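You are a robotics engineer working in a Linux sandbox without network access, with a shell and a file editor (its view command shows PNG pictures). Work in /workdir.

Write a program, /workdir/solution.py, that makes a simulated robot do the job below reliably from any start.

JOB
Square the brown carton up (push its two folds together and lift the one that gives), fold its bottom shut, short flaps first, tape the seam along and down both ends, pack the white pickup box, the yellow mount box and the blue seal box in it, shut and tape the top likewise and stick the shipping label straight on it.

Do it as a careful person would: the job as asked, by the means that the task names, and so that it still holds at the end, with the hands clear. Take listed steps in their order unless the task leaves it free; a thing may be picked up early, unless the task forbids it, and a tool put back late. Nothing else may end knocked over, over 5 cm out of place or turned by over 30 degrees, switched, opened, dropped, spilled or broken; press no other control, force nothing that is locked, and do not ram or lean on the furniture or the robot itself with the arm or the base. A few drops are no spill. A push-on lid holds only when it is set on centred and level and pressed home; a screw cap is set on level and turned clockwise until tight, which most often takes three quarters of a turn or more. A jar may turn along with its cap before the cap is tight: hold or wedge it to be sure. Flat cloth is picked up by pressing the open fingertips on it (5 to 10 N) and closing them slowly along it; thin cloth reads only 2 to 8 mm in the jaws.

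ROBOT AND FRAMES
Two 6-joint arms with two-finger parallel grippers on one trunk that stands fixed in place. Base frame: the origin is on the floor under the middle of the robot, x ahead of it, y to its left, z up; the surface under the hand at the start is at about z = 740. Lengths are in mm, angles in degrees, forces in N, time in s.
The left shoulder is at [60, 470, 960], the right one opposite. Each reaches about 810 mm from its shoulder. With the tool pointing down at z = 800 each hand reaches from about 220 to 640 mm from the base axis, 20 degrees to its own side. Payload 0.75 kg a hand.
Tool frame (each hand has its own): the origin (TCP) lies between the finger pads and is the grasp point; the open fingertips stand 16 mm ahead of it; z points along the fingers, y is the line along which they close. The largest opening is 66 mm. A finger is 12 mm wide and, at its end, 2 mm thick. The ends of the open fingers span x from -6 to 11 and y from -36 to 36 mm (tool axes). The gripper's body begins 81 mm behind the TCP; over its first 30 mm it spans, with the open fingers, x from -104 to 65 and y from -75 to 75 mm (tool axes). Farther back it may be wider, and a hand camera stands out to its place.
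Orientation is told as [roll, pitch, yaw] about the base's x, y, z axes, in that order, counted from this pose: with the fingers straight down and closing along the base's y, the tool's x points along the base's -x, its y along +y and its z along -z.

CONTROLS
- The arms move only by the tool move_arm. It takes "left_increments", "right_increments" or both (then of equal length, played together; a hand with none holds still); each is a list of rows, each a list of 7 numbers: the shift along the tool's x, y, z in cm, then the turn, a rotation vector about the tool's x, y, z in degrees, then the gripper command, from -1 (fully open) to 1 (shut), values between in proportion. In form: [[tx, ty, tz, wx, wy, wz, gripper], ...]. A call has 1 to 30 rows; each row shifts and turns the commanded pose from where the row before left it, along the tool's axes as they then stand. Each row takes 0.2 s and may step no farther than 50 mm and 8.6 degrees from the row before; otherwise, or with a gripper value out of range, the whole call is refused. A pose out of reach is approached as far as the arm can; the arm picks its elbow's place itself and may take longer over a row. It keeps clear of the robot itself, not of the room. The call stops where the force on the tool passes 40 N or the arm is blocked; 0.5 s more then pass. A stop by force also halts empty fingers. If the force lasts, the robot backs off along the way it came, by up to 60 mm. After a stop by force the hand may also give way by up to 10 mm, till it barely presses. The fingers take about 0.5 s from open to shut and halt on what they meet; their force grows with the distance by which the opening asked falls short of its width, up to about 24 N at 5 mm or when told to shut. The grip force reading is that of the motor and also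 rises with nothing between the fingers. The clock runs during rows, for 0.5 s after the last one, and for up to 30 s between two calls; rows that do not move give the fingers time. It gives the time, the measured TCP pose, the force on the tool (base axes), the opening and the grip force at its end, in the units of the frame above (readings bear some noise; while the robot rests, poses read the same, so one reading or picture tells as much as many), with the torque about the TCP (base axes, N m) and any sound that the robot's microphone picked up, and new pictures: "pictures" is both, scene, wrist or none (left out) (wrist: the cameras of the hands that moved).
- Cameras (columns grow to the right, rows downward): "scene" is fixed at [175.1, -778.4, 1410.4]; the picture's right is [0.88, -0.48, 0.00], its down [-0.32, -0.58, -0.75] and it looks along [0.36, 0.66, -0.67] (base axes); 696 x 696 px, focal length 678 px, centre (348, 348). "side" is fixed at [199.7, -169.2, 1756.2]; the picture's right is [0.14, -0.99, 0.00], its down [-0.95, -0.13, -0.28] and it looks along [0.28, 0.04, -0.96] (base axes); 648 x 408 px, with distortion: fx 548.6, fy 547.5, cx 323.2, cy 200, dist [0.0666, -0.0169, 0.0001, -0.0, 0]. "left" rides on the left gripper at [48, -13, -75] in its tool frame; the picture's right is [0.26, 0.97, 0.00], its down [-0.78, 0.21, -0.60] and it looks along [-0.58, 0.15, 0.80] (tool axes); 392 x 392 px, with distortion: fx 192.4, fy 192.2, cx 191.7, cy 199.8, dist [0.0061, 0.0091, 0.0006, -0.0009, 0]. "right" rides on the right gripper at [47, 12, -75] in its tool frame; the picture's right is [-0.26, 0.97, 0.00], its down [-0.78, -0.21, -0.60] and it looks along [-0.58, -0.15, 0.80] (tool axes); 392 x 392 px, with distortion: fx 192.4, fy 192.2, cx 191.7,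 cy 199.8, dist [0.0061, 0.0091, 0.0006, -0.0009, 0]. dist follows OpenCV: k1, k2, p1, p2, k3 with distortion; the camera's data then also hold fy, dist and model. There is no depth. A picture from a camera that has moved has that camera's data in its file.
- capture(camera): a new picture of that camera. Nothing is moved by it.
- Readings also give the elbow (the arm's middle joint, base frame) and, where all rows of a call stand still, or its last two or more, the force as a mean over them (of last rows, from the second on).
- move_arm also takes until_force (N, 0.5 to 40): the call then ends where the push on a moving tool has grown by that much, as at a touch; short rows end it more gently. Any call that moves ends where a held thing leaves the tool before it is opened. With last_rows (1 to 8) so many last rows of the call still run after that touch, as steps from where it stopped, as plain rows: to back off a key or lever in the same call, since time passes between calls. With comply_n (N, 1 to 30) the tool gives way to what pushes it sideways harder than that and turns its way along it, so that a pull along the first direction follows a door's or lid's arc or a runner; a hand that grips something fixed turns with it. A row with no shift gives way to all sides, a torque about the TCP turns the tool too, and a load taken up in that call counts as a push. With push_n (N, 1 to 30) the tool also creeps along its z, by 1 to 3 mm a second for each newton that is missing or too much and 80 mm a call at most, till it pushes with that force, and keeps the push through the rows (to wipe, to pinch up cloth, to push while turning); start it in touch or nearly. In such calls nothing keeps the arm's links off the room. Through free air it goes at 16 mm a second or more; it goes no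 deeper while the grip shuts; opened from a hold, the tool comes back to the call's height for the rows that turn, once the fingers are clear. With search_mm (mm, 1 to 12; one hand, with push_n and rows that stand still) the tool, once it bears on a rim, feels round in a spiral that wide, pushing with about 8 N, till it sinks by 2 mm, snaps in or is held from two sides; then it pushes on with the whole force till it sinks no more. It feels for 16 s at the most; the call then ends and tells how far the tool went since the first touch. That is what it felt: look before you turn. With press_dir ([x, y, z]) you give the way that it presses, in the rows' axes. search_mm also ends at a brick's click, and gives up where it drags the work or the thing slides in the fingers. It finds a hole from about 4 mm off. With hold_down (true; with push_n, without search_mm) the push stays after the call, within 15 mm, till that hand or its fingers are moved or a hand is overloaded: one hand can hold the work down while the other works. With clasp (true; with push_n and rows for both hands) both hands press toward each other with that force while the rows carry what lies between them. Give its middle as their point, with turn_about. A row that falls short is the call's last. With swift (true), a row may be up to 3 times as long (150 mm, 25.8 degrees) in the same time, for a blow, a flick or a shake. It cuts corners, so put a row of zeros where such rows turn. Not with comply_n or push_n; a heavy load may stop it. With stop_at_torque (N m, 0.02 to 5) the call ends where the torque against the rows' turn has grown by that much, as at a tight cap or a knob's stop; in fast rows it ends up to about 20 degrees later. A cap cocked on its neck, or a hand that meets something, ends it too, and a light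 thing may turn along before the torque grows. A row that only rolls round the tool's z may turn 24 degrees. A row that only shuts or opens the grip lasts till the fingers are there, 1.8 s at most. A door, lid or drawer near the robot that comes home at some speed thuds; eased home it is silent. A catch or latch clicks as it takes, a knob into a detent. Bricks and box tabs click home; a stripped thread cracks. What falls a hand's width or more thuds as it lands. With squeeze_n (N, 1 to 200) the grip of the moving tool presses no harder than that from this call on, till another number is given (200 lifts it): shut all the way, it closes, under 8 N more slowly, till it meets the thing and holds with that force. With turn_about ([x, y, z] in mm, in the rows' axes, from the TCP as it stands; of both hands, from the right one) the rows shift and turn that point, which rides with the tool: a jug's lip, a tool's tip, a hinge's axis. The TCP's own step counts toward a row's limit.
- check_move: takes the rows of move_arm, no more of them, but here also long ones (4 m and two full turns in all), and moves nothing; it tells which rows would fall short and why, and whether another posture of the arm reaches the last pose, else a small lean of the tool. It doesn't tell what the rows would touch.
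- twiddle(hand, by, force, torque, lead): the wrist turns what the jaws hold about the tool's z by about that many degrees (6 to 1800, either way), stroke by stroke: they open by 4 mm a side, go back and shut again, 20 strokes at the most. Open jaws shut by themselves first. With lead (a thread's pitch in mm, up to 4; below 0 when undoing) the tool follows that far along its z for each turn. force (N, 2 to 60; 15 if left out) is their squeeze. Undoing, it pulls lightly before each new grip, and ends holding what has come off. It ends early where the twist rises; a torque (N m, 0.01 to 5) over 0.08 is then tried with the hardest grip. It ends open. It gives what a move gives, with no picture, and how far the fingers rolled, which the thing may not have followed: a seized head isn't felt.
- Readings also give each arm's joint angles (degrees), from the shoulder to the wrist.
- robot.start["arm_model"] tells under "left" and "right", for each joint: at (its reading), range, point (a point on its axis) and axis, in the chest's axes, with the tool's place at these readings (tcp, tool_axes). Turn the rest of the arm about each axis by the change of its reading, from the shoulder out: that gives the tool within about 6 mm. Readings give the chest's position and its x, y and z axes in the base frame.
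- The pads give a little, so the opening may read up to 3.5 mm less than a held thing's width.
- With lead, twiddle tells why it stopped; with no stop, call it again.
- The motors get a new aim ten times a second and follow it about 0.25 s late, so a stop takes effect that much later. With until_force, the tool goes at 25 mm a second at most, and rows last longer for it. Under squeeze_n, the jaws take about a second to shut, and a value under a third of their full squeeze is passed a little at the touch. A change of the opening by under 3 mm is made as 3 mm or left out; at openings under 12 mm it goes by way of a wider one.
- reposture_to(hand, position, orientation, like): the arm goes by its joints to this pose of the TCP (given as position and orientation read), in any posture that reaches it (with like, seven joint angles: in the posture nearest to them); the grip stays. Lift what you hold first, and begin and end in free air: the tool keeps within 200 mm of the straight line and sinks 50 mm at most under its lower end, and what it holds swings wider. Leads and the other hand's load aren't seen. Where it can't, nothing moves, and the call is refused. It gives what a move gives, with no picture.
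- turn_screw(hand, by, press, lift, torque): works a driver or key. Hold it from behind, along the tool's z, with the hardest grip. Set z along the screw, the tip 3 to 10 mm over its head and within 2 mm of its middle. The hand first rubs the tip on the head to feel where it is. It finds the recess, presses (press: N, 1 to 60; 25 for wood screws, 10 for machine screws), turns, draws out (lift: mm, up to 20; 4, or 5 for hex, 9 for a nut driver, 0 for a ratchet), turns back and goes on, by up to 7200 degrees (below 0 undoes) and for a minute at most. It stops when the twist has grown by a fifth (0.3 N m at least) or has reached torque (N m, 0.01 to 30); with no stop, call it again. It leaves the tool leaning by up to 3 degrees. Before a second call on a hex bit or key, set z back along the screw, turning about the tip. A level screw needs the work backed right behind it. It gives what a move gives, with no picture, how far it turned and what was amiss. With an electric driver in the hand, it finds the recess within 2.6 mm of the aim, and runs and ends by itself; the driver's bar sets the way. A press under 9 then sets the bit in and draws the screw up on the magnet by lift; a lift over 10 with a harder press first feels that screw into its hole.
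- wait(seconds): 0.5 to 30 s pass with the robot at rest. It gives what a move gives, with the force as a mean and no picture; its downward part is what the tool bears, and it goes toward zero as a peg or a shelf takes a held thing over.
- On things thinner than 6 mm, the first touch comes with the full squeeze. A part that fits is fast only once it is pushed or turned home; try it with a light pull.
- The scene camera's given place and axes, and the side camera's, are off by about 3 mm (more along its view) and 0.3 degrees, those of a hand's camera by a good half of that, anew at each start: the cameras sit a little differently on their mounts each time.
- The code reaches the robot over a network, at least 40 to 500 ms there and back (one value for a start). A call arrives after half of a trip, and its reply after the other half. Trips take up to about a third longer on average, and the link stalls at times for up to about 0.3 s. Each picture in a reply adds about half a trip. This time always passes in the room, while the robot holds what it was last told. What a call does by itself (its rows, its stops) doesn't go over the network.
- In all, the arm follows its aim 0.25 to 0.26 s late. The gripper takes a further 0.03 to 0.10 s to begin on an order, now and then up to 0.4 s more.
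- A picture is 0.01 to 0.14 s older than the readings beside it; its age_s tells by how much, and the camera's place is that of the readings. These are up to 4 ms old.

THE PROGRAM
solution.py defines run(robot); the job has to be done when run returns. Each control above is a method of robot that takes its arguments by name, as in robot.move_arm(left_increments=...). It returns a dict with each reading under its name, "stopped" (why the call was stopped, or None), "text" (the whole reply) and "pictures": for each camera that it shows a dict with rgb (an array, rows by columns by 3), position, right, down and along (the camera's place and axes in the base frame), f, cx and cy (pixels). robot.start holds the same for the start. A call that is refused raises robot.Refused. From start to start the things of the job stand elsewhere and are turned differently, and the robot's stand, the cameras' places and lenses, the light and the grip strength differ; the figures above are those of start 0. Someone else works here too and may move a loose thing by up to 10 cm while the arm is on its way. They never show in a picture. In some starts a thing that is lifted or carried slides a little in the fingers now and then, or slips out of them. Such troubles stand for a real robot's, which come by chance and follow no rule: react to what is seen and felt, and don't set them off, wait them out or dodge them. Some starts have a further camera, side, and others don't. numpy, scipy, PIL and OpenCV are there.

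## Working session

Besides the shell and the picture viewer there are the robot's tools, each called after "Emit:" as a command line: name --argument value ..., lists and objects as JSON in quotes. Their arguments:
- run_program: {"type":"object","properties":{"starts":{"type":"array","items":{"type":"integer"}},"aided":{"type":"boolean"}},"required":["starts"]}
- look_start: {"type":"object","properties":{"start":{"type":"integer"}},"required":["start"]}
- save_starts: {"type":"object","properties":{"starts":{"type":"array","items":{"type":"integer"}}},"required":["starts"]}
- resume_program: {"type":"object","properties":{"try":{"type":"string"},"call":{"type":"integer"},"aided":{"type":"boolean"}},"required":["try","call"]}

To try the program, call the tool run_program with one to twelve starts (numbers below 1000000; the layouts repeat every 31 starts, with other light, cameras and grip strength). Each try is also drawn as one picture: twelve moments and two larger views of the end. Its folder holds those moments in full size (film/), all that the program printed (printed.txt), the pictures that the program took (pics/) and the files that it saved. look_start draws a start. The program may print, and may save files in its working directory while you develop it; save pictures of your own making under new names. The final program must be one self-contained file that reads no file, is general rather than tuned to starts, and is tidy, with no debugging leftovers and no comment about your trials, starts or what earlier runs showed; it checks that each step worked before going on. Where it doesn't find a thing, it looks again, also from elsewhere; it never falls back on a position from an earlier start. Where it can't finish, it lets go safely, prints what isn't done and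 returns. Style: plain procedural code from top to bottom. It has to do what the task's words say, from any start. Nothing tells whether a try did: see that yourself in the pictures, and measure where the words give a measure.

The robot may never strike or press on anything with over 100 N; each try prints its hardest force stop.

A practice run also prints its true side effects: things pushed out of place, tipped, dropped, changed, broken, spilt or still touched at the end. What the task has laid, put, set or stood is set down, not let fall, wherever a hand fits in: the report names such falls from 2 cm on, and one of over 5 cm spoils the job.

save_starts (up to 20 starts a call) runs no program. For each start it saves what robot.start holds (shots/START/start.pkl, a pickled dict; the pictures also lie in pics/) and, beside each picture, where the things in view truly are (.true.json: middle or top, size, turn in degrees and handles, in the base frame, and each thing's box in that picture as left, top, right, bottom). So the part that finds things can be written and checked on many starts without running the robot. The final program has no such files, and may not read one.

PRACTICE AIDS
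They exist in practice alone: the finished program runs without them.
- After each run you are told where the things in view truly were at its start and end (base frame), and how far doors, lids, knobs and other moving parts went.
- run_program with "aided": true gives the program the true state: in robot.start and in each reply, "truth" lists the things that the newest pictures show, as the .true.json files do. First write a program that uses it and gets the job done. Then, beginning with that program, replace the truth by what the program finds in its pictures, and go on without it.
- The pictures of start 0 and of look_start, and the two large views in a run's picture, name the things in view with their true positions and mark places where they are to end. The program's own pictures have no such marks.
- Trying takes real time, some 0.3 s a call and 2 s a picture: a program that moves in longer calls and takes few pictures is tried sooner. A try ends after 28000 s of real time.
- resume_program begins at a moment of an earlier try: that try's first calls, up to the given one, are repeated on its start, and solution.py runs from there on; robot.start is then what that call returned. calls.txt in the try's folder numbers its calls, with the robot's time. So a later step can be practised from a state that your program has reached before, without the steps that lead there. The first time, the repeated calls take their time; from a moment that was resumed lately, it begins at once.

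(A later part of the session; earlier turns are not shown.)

```bash
cd /workdir; cat dev/p/7_tape.py dev/p/8_pack.py dev/p/9_run.py dev/p/1a_shapes.py
```

```text
# ---------------------------------------------------------------- taping

def gun_at(seam, point, lean):
    """The gun with its roller at this point of the seam's frame, and its handle leading by `lean`."""
    orientation = np.column_stack([-Z, -X, Y]) @ rz(lean)
    return seam @ pose(point - orientation @ ROLLER, orientation)


def run_tape():
    """Rolls the gun up the near end, along the seam and down the far end, and cuts the tape off there."""
    seam, arm = seam_frame(), arms[LEFT]
    lag, sounds = np.zeros(3), []

    def aim(point, lean, force=(0, 0, 0)):
        tool = gun_at(seam, point + lag, lean) @ inverse(arm.hold)
        return pushing(LEFT, tool, seam[:3, :3] @ force, apply(arm.hold, ROLLER))

    def roll(point, lean=0, force=(0, 0, 0), free=(1, 1, 1), until=None, step=10):
        """Steers the roller to the point; what it falls short in the free directions is added to the next aims."""
        for _ in range(5):
            sounds.append(move({LEFT: aim(point, lean, force)}, step=step, turn=4))
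            reached = apply(inverse(seam) @ tool_now(LEFT) @ arm.hold, ROLLER)
            lag[:] += 0.8 * np.clip(point - reached, -15, 15) * free
            note("roller", point, reached, lag, sounds[-1])
            if until is None or until(*reached):
                return reached
        raise Trouble("the roller does not follow the carton")

    on_wall, on_top = (0, 1, 1), (1, 1, 0)
    # The gun droops between the pads; pushing its roller against the front wall sets it to a known slant.
    arm.hold = gun_hold(33)
    travel(LEFT, aim((-50, 185, -30), 0))
    roll((-50, 175, -45), until=lambda x, y, z: abs(z + 45) < 5)
    roll((-50, 107, -45), until=lambda x, y, z: y < 109, step=6)
    roll((-110, 125, -45))
    roll((-160, 115, -40))
    roll((-160, 0, -30), step=15)
    roll((-140, 0, -52), until=lambda x, y, z: abs(y) < 3 and abs(z + 52) < 5, step=15)
    near = roll((-125.5, 0, -52), 0, 5 * X, on_wall)[0]
    roll((near, 0, -30), 0, 5 * X, on_wall)
    roll((near, 0, -8), 0, 5 * X, on_wall, lambda x, y, z: z > -14)
    roll((near, 0, 16), 0, 1.5 * X, on_wall, lambda x, y, z: z > 12 or x > near + 12, step=6)
    roll((near + 24, 0, 18), free=on_top, until=lambda x, y, z: x > near + 18, step=6)
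    lag[2] = 0
    top = roll((near + 30, 0, 15.5), 0, X - 12 * Z, on_top, lambda x, y, z: x > near + 22)[2]
    withdraw([RIGHT], 50 * Z)
    withdraw([RIGHT], seam[:3, :3] @ (-90, -110, 30))
    for along, lean in ((90, 20), (150, 40), (205, 55)):
        roll((near + along, 0, top), lean, 2 * X - 12 * Z, (0.5, 0.5, 0))
    move({RIGHT: fork_at(seam, (-50, -10, 50), 20, 40)})
    go({RIGHT: fork_at(seam, (-50, -10, 20), 20, 40)})
    move({RIGHT: pushing(RIGHT, fork_at(seam, (-50, -10, CARD), 20, 40), -18 * Z)}, step=8)
    far = near + LONG + 2 * (CARD + ROLLER_RADIUS)
    roll((far - 18, 0, top), 65, 2 * X - 8 * Z, on_top, lambda x, y, z: x > far - 26)
    roll((far + 3, 0, top - 8), 65, X, until=lambda x, y, z: x > far - 3 and z < top - 4, step=6)
    lag[0] = 0
    roll((far, 0, top - 25), 65, -2 * X, on_wall, lambda x, y, z: z < top - 18, step=6)
    roll((far, 0, top - 45), 65, -5 * X, on_wall)
    roll((far, 0, top - 67), 65, -5 * X, on_wall, lambda x, y, z: z < top - 62)
    roll((far, 0, top - 67), 35, -5 * X, on_wall)
    roll((far + 35, 0, top - 67), 35)
    roll((far + 60, 0, top + 30), 35, step=20)
    withdraw([RIGHT], 70 * Z)
    arm.hold = gun_hold()
    if not any("rip" in sound for sound in sounds):
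        raise Trouble("no tape came off the roll")


def shut_and_tape():
    carton = things[CARTON]
    if carton.flaps.get(BACK, 0) < 15:
        turn_to(ACROSS)
        fold_short_flaps()
    shut_long_flaps()
    pick(GUN, LEFT)
    run_tape()
    put(LEFT, arms[LEFT].origin)
    bend(dict.fromkeys(SHORT_FLAPS, 90.0))
    measure_carton()


# ---------------------------------------------------------------- turning the carton over and packing it

# Each box's place in the seam's frame.
SLOTS = {"white box": (-44, 29), "yellow box": (-50, -29), "blue box": (55, 0)}


def tip_over():
    """Rolls the carton between both hands onto its side, with its open flaps towards the robot."""
    carton = things[CARTON]
    turn_to(ACROSS)
    start = carton.frame @ pose(orientation=rx(90) @ rz(180))
    lifted = pose((world.spot[0] + 10, start[1, 3], TABLE + 185), rz(90))
    end = pose((world.spot[0] + 45, start[1, 3], TABLE + SHORT / 2 + CARD), rz(90) @ rx(90))

    def hands(frame, out=0, push=0):
        return clasp(frame @ pose((0, 35, -8), rx(18)), 0, out, push)

    jaws(SIDES, 46)
    bring(raised(hands(start, 35), 90))
    go(hands(start, 30), hands(start, 10), step=15)
    move(hands(start), hands(start, push=11), step=4.5)
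    move(hands(lifted, push=11), step=10)
    move(*(hands(lifted @ pose(orientation=rx(angle)), push=11) for angle in range(6, 91, 6)), step=15, turn=8)
    move(hands(shifted(end, 25 * Z), push=11), step=15)
    move(hands(end, push=11), step=6)
    move(hands(end), hands(end, 25), step=6)
    move(raised(hands(end, 40), 110))
    carton.upright, carton.skew = False, 180 - carton.skew
    carton.flaps = {(wall, FAR_END): 90.0 for wall in HINGE}
    set_carton((*end[:2, 3], ACROSS))
    measure_carton()


def spread_long_flaps():
    """Bends the long flaps outwards, to make room for the hand."""
    seam = seam_frame()

    def inside(angle, off=0, push=0):
        stage = {}
        for side in SIDES:
            way = SIGN[side]
            point, inward = on_long_flap(way, 0, -angle, 58, -7.5 - off)
            tool = seam @ aimed(point, (way * sin(37), way * 0.1, -cos(37)), -way * Y)
            stage[side] = pushing(side, tool, -push * seam[:3, :3] @ inward)
        return stage

    jaws(SIDES, 0)
    bring(raised(inside(0, 18), 60))
    go(inside(0, 18), step=15)
    move(inside(0), *(inside(angle, push=min(7, angle / 2)) for angle in range(8, 41, 8)), step=7)
    move(inside(20), inside(0, 12), step=10)
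    move(raised(inside(0, 12), 70))
    bend({FRONT: -16.0, BACK: -16.0})
    measure_carton()


def pack(name):
    """Stands a box in its slot; the hand leans towards the carton's middle."""
    thing, (x, y) = things[name], SLOTS[name]
    side = side_of(thing.frame[:2, 3])
    rest(OTHER[side])
    pick(name, side)
    arm, seam = arms[side], seam_frame()
    orientation = axes((np.sign(x) * sin(8) * (name != "white box"), np.sign(y) * sin(15), -1), -np.sign(x) * Y)
    box = pose(orientation=orientation) @ arm.hold
    low, high = corners(placed(box, thing.solids))[0].min(0), corners(placed(box, thing.solids))[0].max(0)
    floor = -2 * HINGE["front"] + CARD
    tool = seam @ pose((x - (low[0] + high[0]) / 2, y - (low[1] + high[1]) / 2, floor - low[2]), orientation)
    travel(side, over(side, tool, 200))
    go({side: over(side, tool, 95)}, step=20)
    go({side: shifted(tool, 35 * Z)}, step=10)
    move({side: shifted(tool, 5 * Z)}, step=8)
    note("packed", apply(inverse(tool), tool_now(side)[:3, 3]))
    let_go(side, arm.opening + 10)
    thing.frame = None
    world.packed.append(name)
    move({side: shifted(tool, 30 * Z)}, step=8)
    move({side: over(side, tool, 95)}, {side: over(side, tool, 200)}, step=20)


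def pack_boxes():
    turn_to(ACROSS)
    if things[CARTON].flaps.get(FRONT, 0) > -6:
        spread_long_flaps()
    for name in SLOTS:
        if name not in world.packed:
            pack(name)
    measure_carton()


# ---------------------------------------------------------------- the label

def stick_label():
    """Peels the label off its feeder with the right hand, lays it on the carton and presses it on with the left."""
    turn_to(ACROSS)
    rest(LEFT)
    inspect(FEEDER, RIGHT)
    feeder, top = things[FEEDER].frame @ pose(75 * Z), seam_frame() @ pose(CARD * Z)

    def holding(frame, x, z, tilt=35):
        return {RIGHT: frame @ aimed(np.array([x, 0, z]), (cos(tilt), 0, -sin(tilt)), Z, PAD)}

    def dab(x, z, press=0):
        return {LEFT: pushing(LEFT, top @ leaning(np.array([x, 0, z]), 20, 225, -45), -press * Z)}

    jaws([RIGHT], 33)
    tilt = max(range(30, 52, 3), key=lambda tilt: min(room_for([holding(feeder, -72, 12, tilt)]), 16) - tilt / 10)
    travel(RIGHT, holding(feeder, -78, 30, tilt)[RIGHT])
    go(holding(feeder, -72, 12, tilt), step=10)
    go(holding(feeder, -49, 0, tilt), step=8)
    jaws([RIGHT], 0)
    move(holding(feeder, -55, 12, tilt), holding(feeder, -72, 35, tilt), holding(feeder, -72, 90, tilt), step=6)
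    arms[RIGHT].load = wire([cuboid((-35, -60, 16), (42, 0, 110))], 20)
    travel(RIGHT, holding(top, -60, 125)[RIGHT])
    arms[RIGHT].load = None
    go(holding(top, -19, 90), step=15)
    for x, z in ((-19, 70), (-30, 52), (-42, 30), (-49, 8)):
        go(holding(top, x, z), step=6)
    jaws([LEFT], 43)
    travel(LEFT, dab(40, 50)[LEFT])
    go(dab(40, 12))
    move(dab(40, 0, 6), step=5)
    jaws([RIGHT], 8)
    move(holding(top, -62, 10), holding(top, -85, 18), step=5)
    move(holding(top, -170, 100), step=20)
    move(dab(40, 25))
    for x in (0, -25, -48):
        go(dab(x, 15))
        move(dab(x, 0, 6), step=5)
        move(dab(x, 20))
    move(dab(60, 100))


# ---------------------------------------------------------------- the job

def work_zones():
    """The room that the carton and the hands need while it stands."""
    return placed(on_table(*world.spot, 0), [*disc((0, 0), 160, 0, 300, 4), cuboid((-90, -260, 30), (110, 260, 300))])


def squaring_zones(start, place):
    """The room that the flat carton needs on its way, and the hands at its folds."""
    flat = [cuboid((-195, -136, 0), (195, 136, 300))]
    return ([zone for step in np.linspace(start, place, 6) for zone in placed(on_table(*step), flat)]
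            + placed(on_table(*place), [cuboid((-330, -75, 0), (330, 95, 300))]))


def make_room():
    """Chooses where to work, and moves what is in the way there."""
    start = place_of(things[CARTON].frame)
    start[2] = ACROSS + wrap(start[2] - ACROSS)
    edge = 400 - inside_table((400, 0))
    x = max(edge + 85, 378)
    world.spot = np.array([x, SHOULDER[LEFT][1] - np.sqrt(565 ** 2 - (x - SHOULDER[LEFT][0]) ** 2)])
    movable, choice, least = [GUN, *BOXES], [], max(edge + 100, 405)
    for x, y, world.dodge in product(least + np.array([0, 15, 30]), range(-105, 31, 15), (0, 25)):
        place = np.array([x, y, ACROSS])
        fold = left_fold(place, FLAT)
        room = min(room_for([{RIGHT: at_right_fold(fold, LONG + SHORT + 15, 0)}], [CARTON, "table", *movable]),
                   gap(apply(on_table(*place), wire(FLAT_SHAPE, 40)), obstacles([CARTON, "table", *movable])) + 10)
        zones = squaring_zones(start, place) + work_zones()
        moves = sum(gap(apply(things[name].frame, wire(things[name].solids, 30)), zones) < 0 for name in movable)
        cost = 20 * max(0, 22 - room) + 50 * moves + norm(place - start) / 4 + 1.5 * max(y + 95, 0) + x + 2 * world.dodge
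        choice.append((cost, place, world.dodge))
    _, world.flat_place, world.dodge = min(choice, key=lambda entry: entry[0])
    note("plan", round(edge), world.spot, start, world.flat_place, world.dodge)
    clear(squaring_zones(start, world.flat_place) + work_zones())


def turn_over():
    if things[CARTON].upright:
        tip_over()
    stand_up()


def put_gun_back():
    gun, home = things[GUN], world.home_of_gun
    if gun.frame is None or apart(gun.frame, home, 20, 12) > 1:
        for shift in (0, 60, 120, 180, 240):
            spot = world.spot - (0, shift)
            frame = carton_frame((*spot, ACROSS), True, things[CARTON].solids) if shift else things[CARTON].frame
            if gap(apply(home, wire(gun.solids, 15)), placed(frame, things[CARTON].solids)) > 20:
                break
        if shift:
            turn_to(ACROSS, spot)
        rest(RIGHT)
        pick(GUN, LEFT)
        put(LEFT, home)


STEPS = [("find the things", find_things), ("make room", make_room), ("square the carton up", square_up),
         ("stand it bottom up", stand_up), ("shut and tape its bottom", shut_and_tape), ("turn it over", turn_over),
         ("pack the boxes", pack_boxes), ("shut and tape its top", shut_and_tape), ("stick the label on", stick_label),
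         ("put the tape gun back", put_gun_back), ("take the hands away", lambda: rest(*SIDES))]


def run(robot):
    wake(robot)
    for what, step in STEPS:
        step()

# ---------------------------------------------------------------- the things' shapes

# The carton's own frame: x along the front wall, y towards the far end, z towards the back wall.
LONG, SHORT, FLAP, CARD = 220.0, 150.0, 75.0, 3.5
HINGE = {"front": 50.5, "right": 47.0, "back": 50.5, "left": 47.0}  # of a wall's flaps, from the wall's middle
OPEN_END, FAR_END = -1, 1  # the end that is being worked on, and the other one
FLAT = 2.0


def carton_shape(skew=90.0, flaps=None):
    """Walls and flaps; skew is the angle between the walls and flaps gives the angle of each (wall, end) that is bent."""
    across = SHORT * np.array([cos(skew), 0, sin(skew)])
    corner = -(across + LONG * X) / 2
    walls = {"front": (pose(corner), LONG), "right": (pose(corner + LONG * X, ry(-skew)), SHORT),
             "back": (pose(-corner, ry(180)), LONG), "left": (pose(corner + across, ry(180 - skew)), SHORT)}
    solids = []
    for name, (frame, length) in walls.items():
        solids.append(cuboid((0, -HINGE[name], -CARD), (length, HINGE[name], 0), frame))
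        for end in (OPEN_END, FAR_END):
            hinge = pose(end * HINGE[name] * Y, rx(end * (flaps or {}).get((name, end), 0)))
            solids.append(cuboid((3, 0, -CARD), (length - 3, end * FLAP, 0), frame @ hinge))
    return solids


def disc(centre, radius, low, high, slices=8):
    half = radius * np.array([cos(90 / slices), sin(90 / slices)])
    return [cuboid((*-half, low), (*half, high), pose((*centre, 0), rz(180 * k / slices))) for k in range(slices)]


def standing(size):
    return [cuboid((-size[0] / 2, -size[1] / 2, 0), (size[0] / 2, size[1] / 2, size[2]))]


def on_table(x, y, yaw):
    return pose((x, y, TABLE), rz(yaw))


def place_of(frame):
    return np.array([*frame[:2, 3], bearing(frame[:2, 0])])


def carton_frame(place, upright, solids):
    """The frame of a carton that lies on its front wall, or stands on its far end, at this x, y and yaw."""
    attitude = pose(orientation=rx(-90 * upright))
    return on_table(*place) @ shifted(attitude, -corners(placed(attitude, solids))[..., 2].min() * Z)


def set_carton(place=None):
    carton = things[CARTON]
    carton.solids = carton_shape(carton.skew, carton.flaps)
    carton.frame = carton_frame(place_of(carton.frame) if place is None else place, carton.upright, carton.solids)


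# All other things have their frame on the table, under their middle.
CARTON, GUN, FEEDER, LEAFLET = "brown carton", "tape gun", "label feeder", "leaflet"
BOXES = {"white box": (110, 40, 34), "yellow box": (85, 46, 40), "blue box": (56, 56, 30)}
FLAT_SHAPE = placed(pose((CARD + SHORT * sin(FLAT) / 2) * Z), carton_shape(FLAT))

LABEL = cuboid((-57, -38, 74.5), (57, 38, 75))
GUN_RED = disc((37, 7.5), 37.8, 52.5, 53.5) + [cuboid((-151, -31.5, 15), (-21.5, -9, 42))]
GUN_WEIGHT, GUN_MIDDLE = 4.2, np.array([25, -5, 29])
ROLLER, ROLLER_RADIUS = np.array([141.5, -50.5, 29]), 12.0
SHAPES = {
    GUN: disc((37, 7.5), 55, 0, 58, 4) + [cuboid((-153, -31, 14), (-22, -9, 44)), cuboid((-45, -40, 0), (125, 0, 4)),
                                          cuboid((90, -45, 0), (135, -20, 56)), *disc(ROLLER[:2], ROLLER_RADIUS, 0, 56, 2)],
    FEEDER: [cuboid((-33, -60, 0), (85, 60, 75)), LABEL],
    LEAFLET: [cuboid((0, -212, 0), (110, 212, 325), pose(orientation=ry(35))), cuboid((0, -212, 0), (195, 212, 20))],
    **{name: standing(size) for name, size in BOXES.items()}}
```

```bash
cd /workdir; cat dev/p/2_vision.py dev/p/3_survey.py
```

```text
# ---------------------------------------------------------------- seeing

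FINGER_SHADE = np.array([(x, y, z) for z, xs, thickness in ((17, (-7, 11), 4), (-20, (-21, 20), 20), (-50, (-34, 31), 28),
                                                            (-62, (-30, 30), 28)) for x in xs for y in (-1, thickness)], float)


def camera_in(picture):
    return pose(picture["position"], np.column_stack([picture[axis] for axis in ("right", "down", "along")]))


def camera_of(view):
    return tool_pose(view.side, view.read + arms[view.side].offset) @ arms[view.side].mount


def project(view, camera, points):
    """Column and row of the points in the view's picture, and their depth."""
    local = (points - camera[:3, 3]) @ camera[:3, :3]
    return local[..., :2] / np.maximum(local[..., 2:], 1) * view.focal + view.centre, local[..., 2]


def paint(view, camera, bodies, scale=1):
    """Where the view shows the convex bodies, each given by its corners."""
    image = np.zeros(np.multiply(view.rgb.shape[:2], scale), np.uint8)
    for body in bodies:
        pixels, depth = project(view, camera, body)
        if (depth > 6).sum() > 2:
            pixels = np.clip((pixels[depth > 6] + 0.5) * scale - 0.5, -3000, 3000)
            cv2.fillConvexPoly(image, cv2.convexHull(np.round(pixels * 8).astype(np.int32)), 1, shift=3)
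    return image


def sample(image, pixels, order=1, outside=0):
    return map_coordinates(image, np.moveaxis(pixels, -1, 0)[::-1], order=order, cval=outside)


def snapshot(side):
    picture = world.robot.capture(camera=side)["pictures"][side]
    arm, other = arms[side], OTHER[side]
    read = joints_for(side, mounting[side] @ camera_in(picture) @ inverse(arm.lens), arm.read)
    view = SimpleNamespace(side=side, read=arm.read.copy() if read is None else read,
                           focal=np.array([picture["f"], picture.get("fy", picture["f"])]),
                           centre=np.array([picture["cx"], picture["cy"]]) - 0.5)
    matrix = np.vstack([np.column_stack([np.diag(view.focal), view.centre]), Z])
    view.rgb = cv2.undistort(np.ascontiguousarray(picture["rgb"]), matrix, np.asarray(picture.get("dist", np.zeros(5)), float))
    view.opening, view.other = arm.opening, (arms[other].read.copy(), arms[other].opening)
    return develop(view)


def develop(view):
    """Marks what the robot hides in the view, and gives its colours as logarithms of their ratio to the table's."""
    other = OTHER[view.side]
    tool, points, _ = chain(other, view.other[0] + arms[other].offset)
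    limbs = [point + 28 * CORNERS for link in (1, 2) for point in np.linspace(points[link], points[link + 1], 8)]
    stand = corners([cuboid((60, y, 790), (170, y + 100, 825)) for y in range(-600, 600, 100)])
    hidden = paint(view, camera_of(view), [apply(tool, hand_points(view.other[1])), *limbs, *stand])
    finger = FINGER_SHADE + Y * view.opening / 2
    hidden |= paint(view, arms[view.side].lens, [finger, finger * (1, -1, 1)])
    view.hidden = cv2.dilate(hidden | (view.rgb.max(2) == 0).astype(np.uint8), np.ones((9, 9), np.uint8))
    view.hidden[:3] = view.hidden[-3:] = view.hidden[:, :3] = view.hidden[:, -3:] = 1
    view.colour = gaussian_filter(view.rgb.astype(np.float32), (0.6, 0.6, 0))
    bluish = (brown(view) < -0.6) & (view.hidden == 0)
    table = np.median(view.colour[bluish], axis=0) if bluish.sum() > 1500 else np.array([105, 135, 175])
    view.red, view.green, view.blue = np.moveaxis(np.log((view.colour + 20) / (table + 20)).astype(np.float32), 2, 0)
    return view


def brown(view):
    red, green, blue = np.moveaxis(view.colour, 2, 0)
    return (red - blue) / (red + green + blue + 150) / 0.12


def unprinted(score):
    return cv2.morphologyEx(score, cv2.MORPH_CLOSE, cv2.getStructuringElement(cv2.MORPH_ELLIPSE, (5, 5)))


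def white(view):
    return unprinted(np.minimum(view.red / 0.55, (view.blue + 0.15) / 0.3))


def yellow(view):
    return unprinted((2.2 * view.green - 1.2 * view.red - view.blue) / 0.25)


def blue(view):
    return unprinted((1.7 * view.blue - 0.7 * view.red) / 0.25)


def red(view):
    return (view.red + view.blue - 2 * view.green - 0.15) / 0.4


def warm(view):
    return (view.red - view.blue) / 0.6


def tabletop(view):
    return np.minimum((0.22 - np.abs(view.red - view.blue)) / 0.08, (view.green + 0.6) / 0.1)


def gaze(target, tilt, towards, roll, distance):
    """The tool pose that has the target in the part of the picture that the fingers leave free."""
    return leaning(target, tilt, towards, roll, at=np.array([15, 0, distance]))


def view_from(side, goal):
    travel(side, goal)
    return snapshot(side)


def outline(view, camera, boxes, spacing=5):
    """Points on the outline that the boxes have in the view, as weights on their corners, and the outward normals."""
    first, second = ((np.arange(len(boxes))[:, None] * 8 + end).ravel() for end in EDGES.T)
    ends = boxes.reshape(-1, 3)
    counts = (np.linalg.norm(ends[first] - ends[second], axis=1) / spacing).astype(int)
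    share = np.concatenate([(np.arange(count) + 0.5) / max(count, 1) for count in counts])[:, None]
    first, second = np.repeat(first, counts), np.repeat(second, counts)
    points = ends[first] * (1 - share) + ends[second] * share
    pixels, depth = project(view, camera, points)
    along = project(view, camera, points + (ends[second] - ends[first]) * 0.01)[0] - pixels
    normals = along[:, ::-1] * (1, -1) / (np.linalg.norm(along, axis=1, keepdims=True) + 1e-9)
    filled = paint(view, camera, boxes, 2)
    ahead, behind = (sum(sample(filled, (pixels + way * step * normals) * 2 + 0.5, 0, 1) for step in (0.9, 4)) > 0 for way in (1, -1))
    keep = (ahead != behind) & (depth > 20) & (sample(view.hidden, pixels, 0, 1) == 0)
    return (first[keep], second[keep], share[keep]), (normals * np.where(ahead, -1, 1)[:, None])[keep]


def spots_on(boxes, weights):
    first, second, share = weights
    ends = boxes.reshape(-1, 3)
    return ends[first] * (1 - share) + ends[second] * share


def edges_near(view, score, pixels, normals, reach):
    """The place along each normal where the score falls most steeply, and whether there is such an edge."""
    steps = np.arange(-reach - 1.5, reach + 1.51, 0.5)
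    lines = pixels[:, None] + steps[:, None] * normals[:, None]
    fall = gaussian_filter(-2 * np.gradient(sample(score, lines), axis=1), (0, 1)) * (sample(view.hidden, lines, 0, 1) == 0)
    peak = np.zeros(fall.shape, bool)
    peak[:, 2:-2] = (fall[:, 2:-2] >= fall[:, 1:-3]) & (fall[:, 2:-2] > fall[:, 3:-1]) & (fall[:, 3:-1] != 0) & (fall[:, 1:-3] != 0)
    best = np.clip((fall * peak * (1 - 0.3 * np.abs(steps) / reach)).argmax(1), 1, len(steps) - 2)
    before, at, after = (fall[np.arange(len(best)), best + k] for k in (-1, 0, 1))
    offset = steps[best] + 0.25 * (before - after) / np.minimum(before - 2 * at + after, -1e-6)
    return pixels + offset[:, None] * normals, peak[np.arange(len(best)), best] & (at > 0.15)


def fit(views, tint, scene, guess, spread, reaches=(14, 8, 4, 2.5)):
    """Fits the outline of a model to the edges of a tint in the views.

    scene(values) gives the cameras and the corners of the model's solids. The result is the fitted values,
    the share of the outline that lies on an edge, and the number of outline points that were in sight.
    """
    scores = [tint(view) for view in views]
    values = guess = np.array(guess, float)

    def misses(trial):
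        cameras, boxes = scene(trial)
        return np.concatenate([((project(view, camera, spots_on(boxes, weights))[0] - edge) * normals).sum(1)[found]
                               for view, camera, (weights, normals, edge, found) in zip(views, cameras, matches)])

    for reach in reaches:
        cameras, boxes = scene(values)
        matches = []
        for view, camera, score in zip(views, cameras, scores):
            weights, normals = outline(view, camera, boxes)
            pixels = project(view, camera, spots_on(boxes, weights))[0]
            matches.append((weights, normals, *edges_near(view, score, pixels, normals, reach)))
        miss = misses(values)
        # The last unknown is the width by which blur and dark cut edges make every outline look smaller.
        slopes = np.column_stack([(misses(values + nudge) - miss) * 1000 for nudge in np.diag(spread) / 1000]
                                 + [np.full(len(miss), 0.3)])
        prior, step = np.append((values - guess) / spread, 0), np.zeros(len(values) + 1)
        for width in np.geomspace(reach, max(0.7, reach / 6), 6):
            weighted = slopes.T / (1 + ((miss + slopes @ step) / width) ** 2) / (1 + width ** 2)
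            step = -np.linalg.solve(weighted @ slopes + np.eye(len(step)), weighted @ miss + prior)
        values = values + step[:-1] * spread
    in_sight = sum(len(normals) for _, normals, _, _ in matches)
    return values, (np.abs(miss + slopes @ step) < 1.3).sum() / max(in_sight, 1), in_sight


def fit_shape(views, tint, shape, guess, spread, **options):
    """As fit, for a shape(values) that gives solids in the base frame."""
    cameras = [camera_of(view) for view in views]
    return fit(views, tint, lambda values: (cameras, corners(shape(values))), guess, spread, **options)


def from_above(views, tint, height, area, cell):
    """How much of the tint the views show in each cell of a level plane; area is its least and greatest x and y."""
    xs, ys = (np.arange(low, high, cell) for low, high in np.transpose(area))
    points = np.dstack([*np.meshgrid(xs, ys, indexing="ij"), np.full((len(xs), len(ys)), height)])
    total, weight = np.zeros((2, len(xs), len(ys)))
    for view in views:
        camera = camera_of(view)
        pixels, depth = project(view, camera, points)
        steep = ((camera[2, 3] - height) / np.linalg.norm(points - camera[:3, 3], axis=2)) ** 3
        seen = steep * (depth > 20) * (sample(view.hidden, pixels, 0, 1) == 0)
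        total += seen * sample(np.clip(tint(view), 0, 1), pixels)
        weight += seen
    return total / (weight + 0.05), points


def best_place(evidence, points, stencil, radius, yaws):
    """The x, y and yaw at which a stencil agrees best with a map of evidence, and how well."""
    cell = points[1, 0, 0] - points[0, 0, 0]
    ticks = np.arange(-int(radius / cell), int(radius / cell) + 1) * cell
    grid = np.dstack(np.meshgrid(ticks, ticks, indexing="ij"))
    found = []
    for yaw in yaws:
        inside, around = stencil(*np.moveaxis(grid @ rz(yaw)[:2, :2], 2, 0))
        kernel = inside / inside.sum() - around / around.sum()
        agreement = cv2.filter2D(evidence.astype(np.float32), -1, kernel.astype(np.float32), borderType=cv2.BORDER_CONSTANT)
        cell_of_best = np.unravel_index(agreement.argmax(), agreement.shape)
        found.append((agreement[cell_of_best], (*points[cell_of_best][:2], yaw)))
    merit, place = max(found)
    return np.array(place), merit


def oblong(length, width, rim):
    def stencil(x, y):
        out = np.maximum(np.abs(x) - length / 2, np.abs(y) - width / 2)
        return out < 0, (out >= 0) & (out < rim)
    return stencil


# ---------------------------------------------------------------- finding the things

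WORKSPACE = (130, -720), (800, 640)
UNSEEN = [cuboid((0, -900, 700), (900, 900, 830)), cuboid((590, -900, 700), (900, 900, 1010))]


def gun_stencil(x, y):
    out = np.minimum(np.hypot(x - 37, y - 7.5) - 38, np.maximum(np.abs(x + 86) - 65, np.abs(y + 20) - 12))
    return out < 0, (out >= 0) & (out < 14)


def leaflet_stencil(x, y):
    inside = (np.abs(x - 30) < 30) & (np.abs(y) < 210)
    return inside, (np.abs(x - 15) < 45) & (np.abs(y) < 240) & ~inside


# Of each thing: its tint, the height and the stencil of that tint from above, the tinted solids and its turns.
LOOKS = {
    FEEDER: (white, 75, oblong(114, 76, 14), [LABEL], range(-90, 90, 5)),
    GUN: (red, 48, gun_stencil, GUN_RED, range(-180, 180, 4)),
    **{name: (tint, BOXES[name][2], oblong(*BOXES[name][:2], 12), SHAPES[name], range(-90, 90, 6))
       for name, tint in zip(BOXES, (white, yellow, blue))}}


def footprint(frame, solids):
    return cv2.convexHull(corners(placed(frame, solids)).reshape(-1, 3)[:, :2].astype(np.float32))[:, 0]


def blot(evidence, points, but=()):
    """The evidence without the cells on which known things stand."""
    evidence, cell = evidence.copy(), points[1, 0, 0] - points[0, 0, 0]
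    for name, thing in things.items():
        if name not in but and thing.frame is not None:
            cells = (footprint(thing.frame, thing.solids) - points[0, 0, :2]) / cell
            cv2.fillConvexPoly(evidence, np.round(cells[:, ::-1]).astype(np.int32), 0)
    return evidence


def locate(name, views, area=WORKSPACE, least_support=0.55):
    """The frame of a thing that the views show within the area, or None."""
    tint, height, stencil, solids, yaws = LOOKS[name]
    evidence, points = from_above(views, tint, TABLE + height, area, 3)
    place, merit = best_place(blot(evidence, points, [name]), points, stencil, 175 if name == GUN else 80, yaws)
    place, support, in_sight = fit_shape(views, tint, lambda values: placed(on_table(*values), solids), place,
                                         np.array([5, 5, 5]), reaches=(5, 3, 2.5))
    note(name, place, merit, support, in_sight)
    return on_table(*place) if merit > 0.28 and support >= least_support and in_sight > 25 else None


def look_at(side, target, tilt, towards, distance, but=()):
    """A view of the target from about that direction and distance, in the handiest posture that has room."""
    solids, choice = obstacles(but), []
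    for lean, turn, roll, back in product((0, 12, -12, 25), (0, 25, -25), range(-135, 181, 45), (0, 50)):
        joints = joints_for(side, gaze(target, tilt + lean, towards + turn, roll, distance + back))
        if margin(joints) > 6 and joints[2] > 15:
            cost = abs(lean) + abs(turn) * sin(abs(tilt)) + back / 4 + np.abs(joints - joints_aimed(side)).max() / 12
            choice.append((cost, joints))
    for _, joints in sorted(choice, key=lambda entry: entry[0]):
        if clearance(side, [joints], solids) > 30:
            return view_from(side, joints)
    raise Trouble(f"the {side} hand finds no place to look from")


def side_of(point):
    return LEFT if point[1] > 0 else RIGHT


def sweep(side, spots):
    rest(OTHER[side])
    views = []
    for x, y, tilt, roll in spots:
        goal = gaze(np.array([x, -SIGN[side] * y, TABLE]), tilt, 0, SIGN[side] * roll, 350)
        if room_for([{side: goal}]) > 15:
            views.append(view_from(side, goal))
    return views


def survey():
    """Views of the whole table within reach."""
    spots = (240, 520, -10, 0), (420, 500, 8, 20), (620, 380, 25, 0), (460, 150, 15, 0), (250, 220, -8, -20)
    return sweep(LEFT, spots) + sweep(RIGHT, spots)


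def second_survey():
    """Views of the table from elsewhere."""
    spots = (330, 600, 0, 80), (560, 520, 20, -70), (330, 380, 0, -80), (560, 220, 22, 60), (330, 90, 5, 70)
    return sweep(RIGHT, spots) + sweep(LEFT, spots)


def calibration_views(side, target, count=7):
    """Views of the target from postures that differ as much as they can."""
    rest(OTHER[side])
    solids, choice = obstacles(), []
    for tilt, turn, roll, distance in product((5, 25, 45), range(-60, 61, 30), range(-135, 181, 45), (190, 280)):
        joints = joints_for(side, gaze(target, tilt, bearing(target - SHOULDER[side]) + turn, roll, distance))
        if margin(joints) > 12 and joints[2] > 25 and joints[4] > 20 and clearance(side, [joints], solids) > 50:
            choice.append(joints)
    weight, chosen = np.array([3, 3, 2, 1.2, 1.2, 0.6]), [np.median(choice, axis=0)]
    for _ in range(count):
        chosen.append(max(choice, key=lambda joints: min(norm((joints - other) * weight) for other in chosen)))
    return [view_from(side, joints) for joints in sorted(chosen[1:], key=lambda joints: joints[5])]


def spot_flat_carton(views):
    evidence, points = from_above(views, lambda view: 2 * brown(view) - 0.5, TABLE + 8, WORKSPACE, 8)
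    place, merit = best_place(evidence, points, oblong(LONG + SHORT, 2 * (HINGE["front"] + FLAP), 40), 290, range(-180, 0, 4))
    return place if merit > 0.35 else None


def calibrate(views, place):
    """Finds the errors of the joints' readings and of the cameras' and arms' mounts from the flat carton's outline."""
    boxes = corners(FLAT_SHAPE)

    def scene(values):
        for side, own in zip(SIDES, values[3:].reshape(2, -1)):
            arms[side].offset, arms[side].mount = own[:6], arms[side].lens @ pose(own[6:9], rotation(own[9:12]))
            mounting[side] = pose(own[12:15]) @ turned(rotation([*own[15:], 0]), SHOULDER[side])
        return [camera_of(view) for view in views], apply(on_table(*values[:3]), boxes)

    spread = np.array([25, 25, 6] + 2 * ([4] * 6 + [1.5] * 3 + [0.2] * 3 + [2.5] * 3 + [0.4] * 2))
    values, support, _ = fit(views, brown, scene, [*place] + [0] * 34, spread, reaches=(30, 20, 12, 6, 3, 2.5))
    scene(values)
    return values[:3], support


def slot_first(views, place):
    """The flat carton's place, turned so that the slots of its upper layer lie on the side of its negative x."""
    def dark(x):
        slots = apply(on_table(*place), [(x, y, 3 * CARD) for y in (-105, -90, -75, 75, 90, 105)])
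        shades = []
        for view in views:
            pixels = project(view, camera_of(view), slots)[0]
            shades += list(sample(view.red, pixels)[sample(view.hidden, pixels, 0, 1) == 0])
        return -np.median(shades)
    return place if dark((SHORT - LONG) / 2) > dark((LONG - SHORT) / 2) else place + (0, 0, 180)


def find_table(views):
    """Notes the outline of the table's top, and the leaflet that stands on it."""
    evidence, points = from_above(views, tabletop, TABLE, ((100, -800), (880, 800)), 5)
    top = cv2.morphologyEx((evidence > 0.5).astype(np.uint8), cv2.MORPH_OPEN, np.ones((5, 5), np.uint8))
    _, parts, sizes, _ = cv2.connectedComponentsWithStats(top)
    top = np.isin(parts, 1 + np.flatnonzero(sizes[1:, cv2.CC_STAT_AREA] > 1500))
    world.table = cv2.convexHull(points[top][:, :2].astype(np.float32))
    covered = np.zeros(top.shape)
    cv2.fillConvexPoly(covered, cv2.convexHull(np.argwhere(top)[:, ::-1].astype(np.int32)), 1)
    place, merit = best_place(blot(covered * (1 - evidence), points), points, leaflet_stencil, 250, range(-40, 41, 2))
    note(LEAFLET, place, merit)
    if merit > 0.6:
        things[LEAFLET] = SimpleNamespace(frame=on_table(*place), solids=SHAPES[LEAFLET])


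def inside_table(point):
    return cv2.pointPolygonTest(world.table, (float(point[0]), float(point[1])), True)


def find_things():
    things.clear()
    things["unseen"] = SimpleNamespace(frame=np.eye(4), solids=UNSEEN)
    views = survey()
    if spot_flat_carton(views) is None:
        views += second_survey()
    place = spot_flat_carton(views)
    if place is None:
        raise Trouble("the flat carton is not in sight")
    for side in (RIGHT, LEFT):
        views += calibration_views(side, np.array([*place[:2], TABLE]))
    place, support = calibrate(views, place)
    note("calibrated", place, support)
    if support < 0.85:
        raise Trouble("the views of the flat carton do not agree")
    views = [develop(view) for view in views]
    del things["unseen"]
    things[CARTON] = SimpleNamespace(upright=False, skew=FLAT, flaps={})
    set_carton(slot_first(views, place))
    for name in LOOKS:
        things[name] = SimpleNamespace(frame=None, solids=SHAPES[name])
    for name in (FEEDER, GUN):
        things[name].frame = locate(name, views, least_support=0.3)
    find_table(views)
    for name in BOXES:
        things[name].frame = locate(name, views, least_support=0)
    for name in LOOKS:
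        if things[name].frame is None:
            search(name)
    world.home_of_gun = things[GUN].frame


def search(name):
    things[name].frame, views = None, []
    for look in (second_survey, survey):
        views += look()
        things[name].frame = locate(name, views, least_support=0 if name in BOXES else 0.3)
        if things[name].frame is not None:
            return
    raise Trouble(f"the {name} is not in sight")


def inspect(name, side):
    """Looks at a thing from just above, and follows it up if it is not where it was."""
    thing = things[name]
    for attempt in range(5):
        middle = apply(thing.frame, LOOKS[name][1] * Z)
        distance = (190 if name == GUN else 120) + 70 * (attempt % 2)
        view = look_at(side, middle, 5, bearing(middle - SHOULDER[side]), distance)
        frame = locate(name, [view], (middle[:2] - 290, middle[:2] + 290))
        if frame is not None:
            moved, thing.frame = norm(frame[:2, 3] - middle[:2]), frame
            if moved < 25:
                return
        elif attempt == 1:
            search(name)
    raise Trouble(f"the {name} is not clearly seen")


def note(*values):
    pass
```

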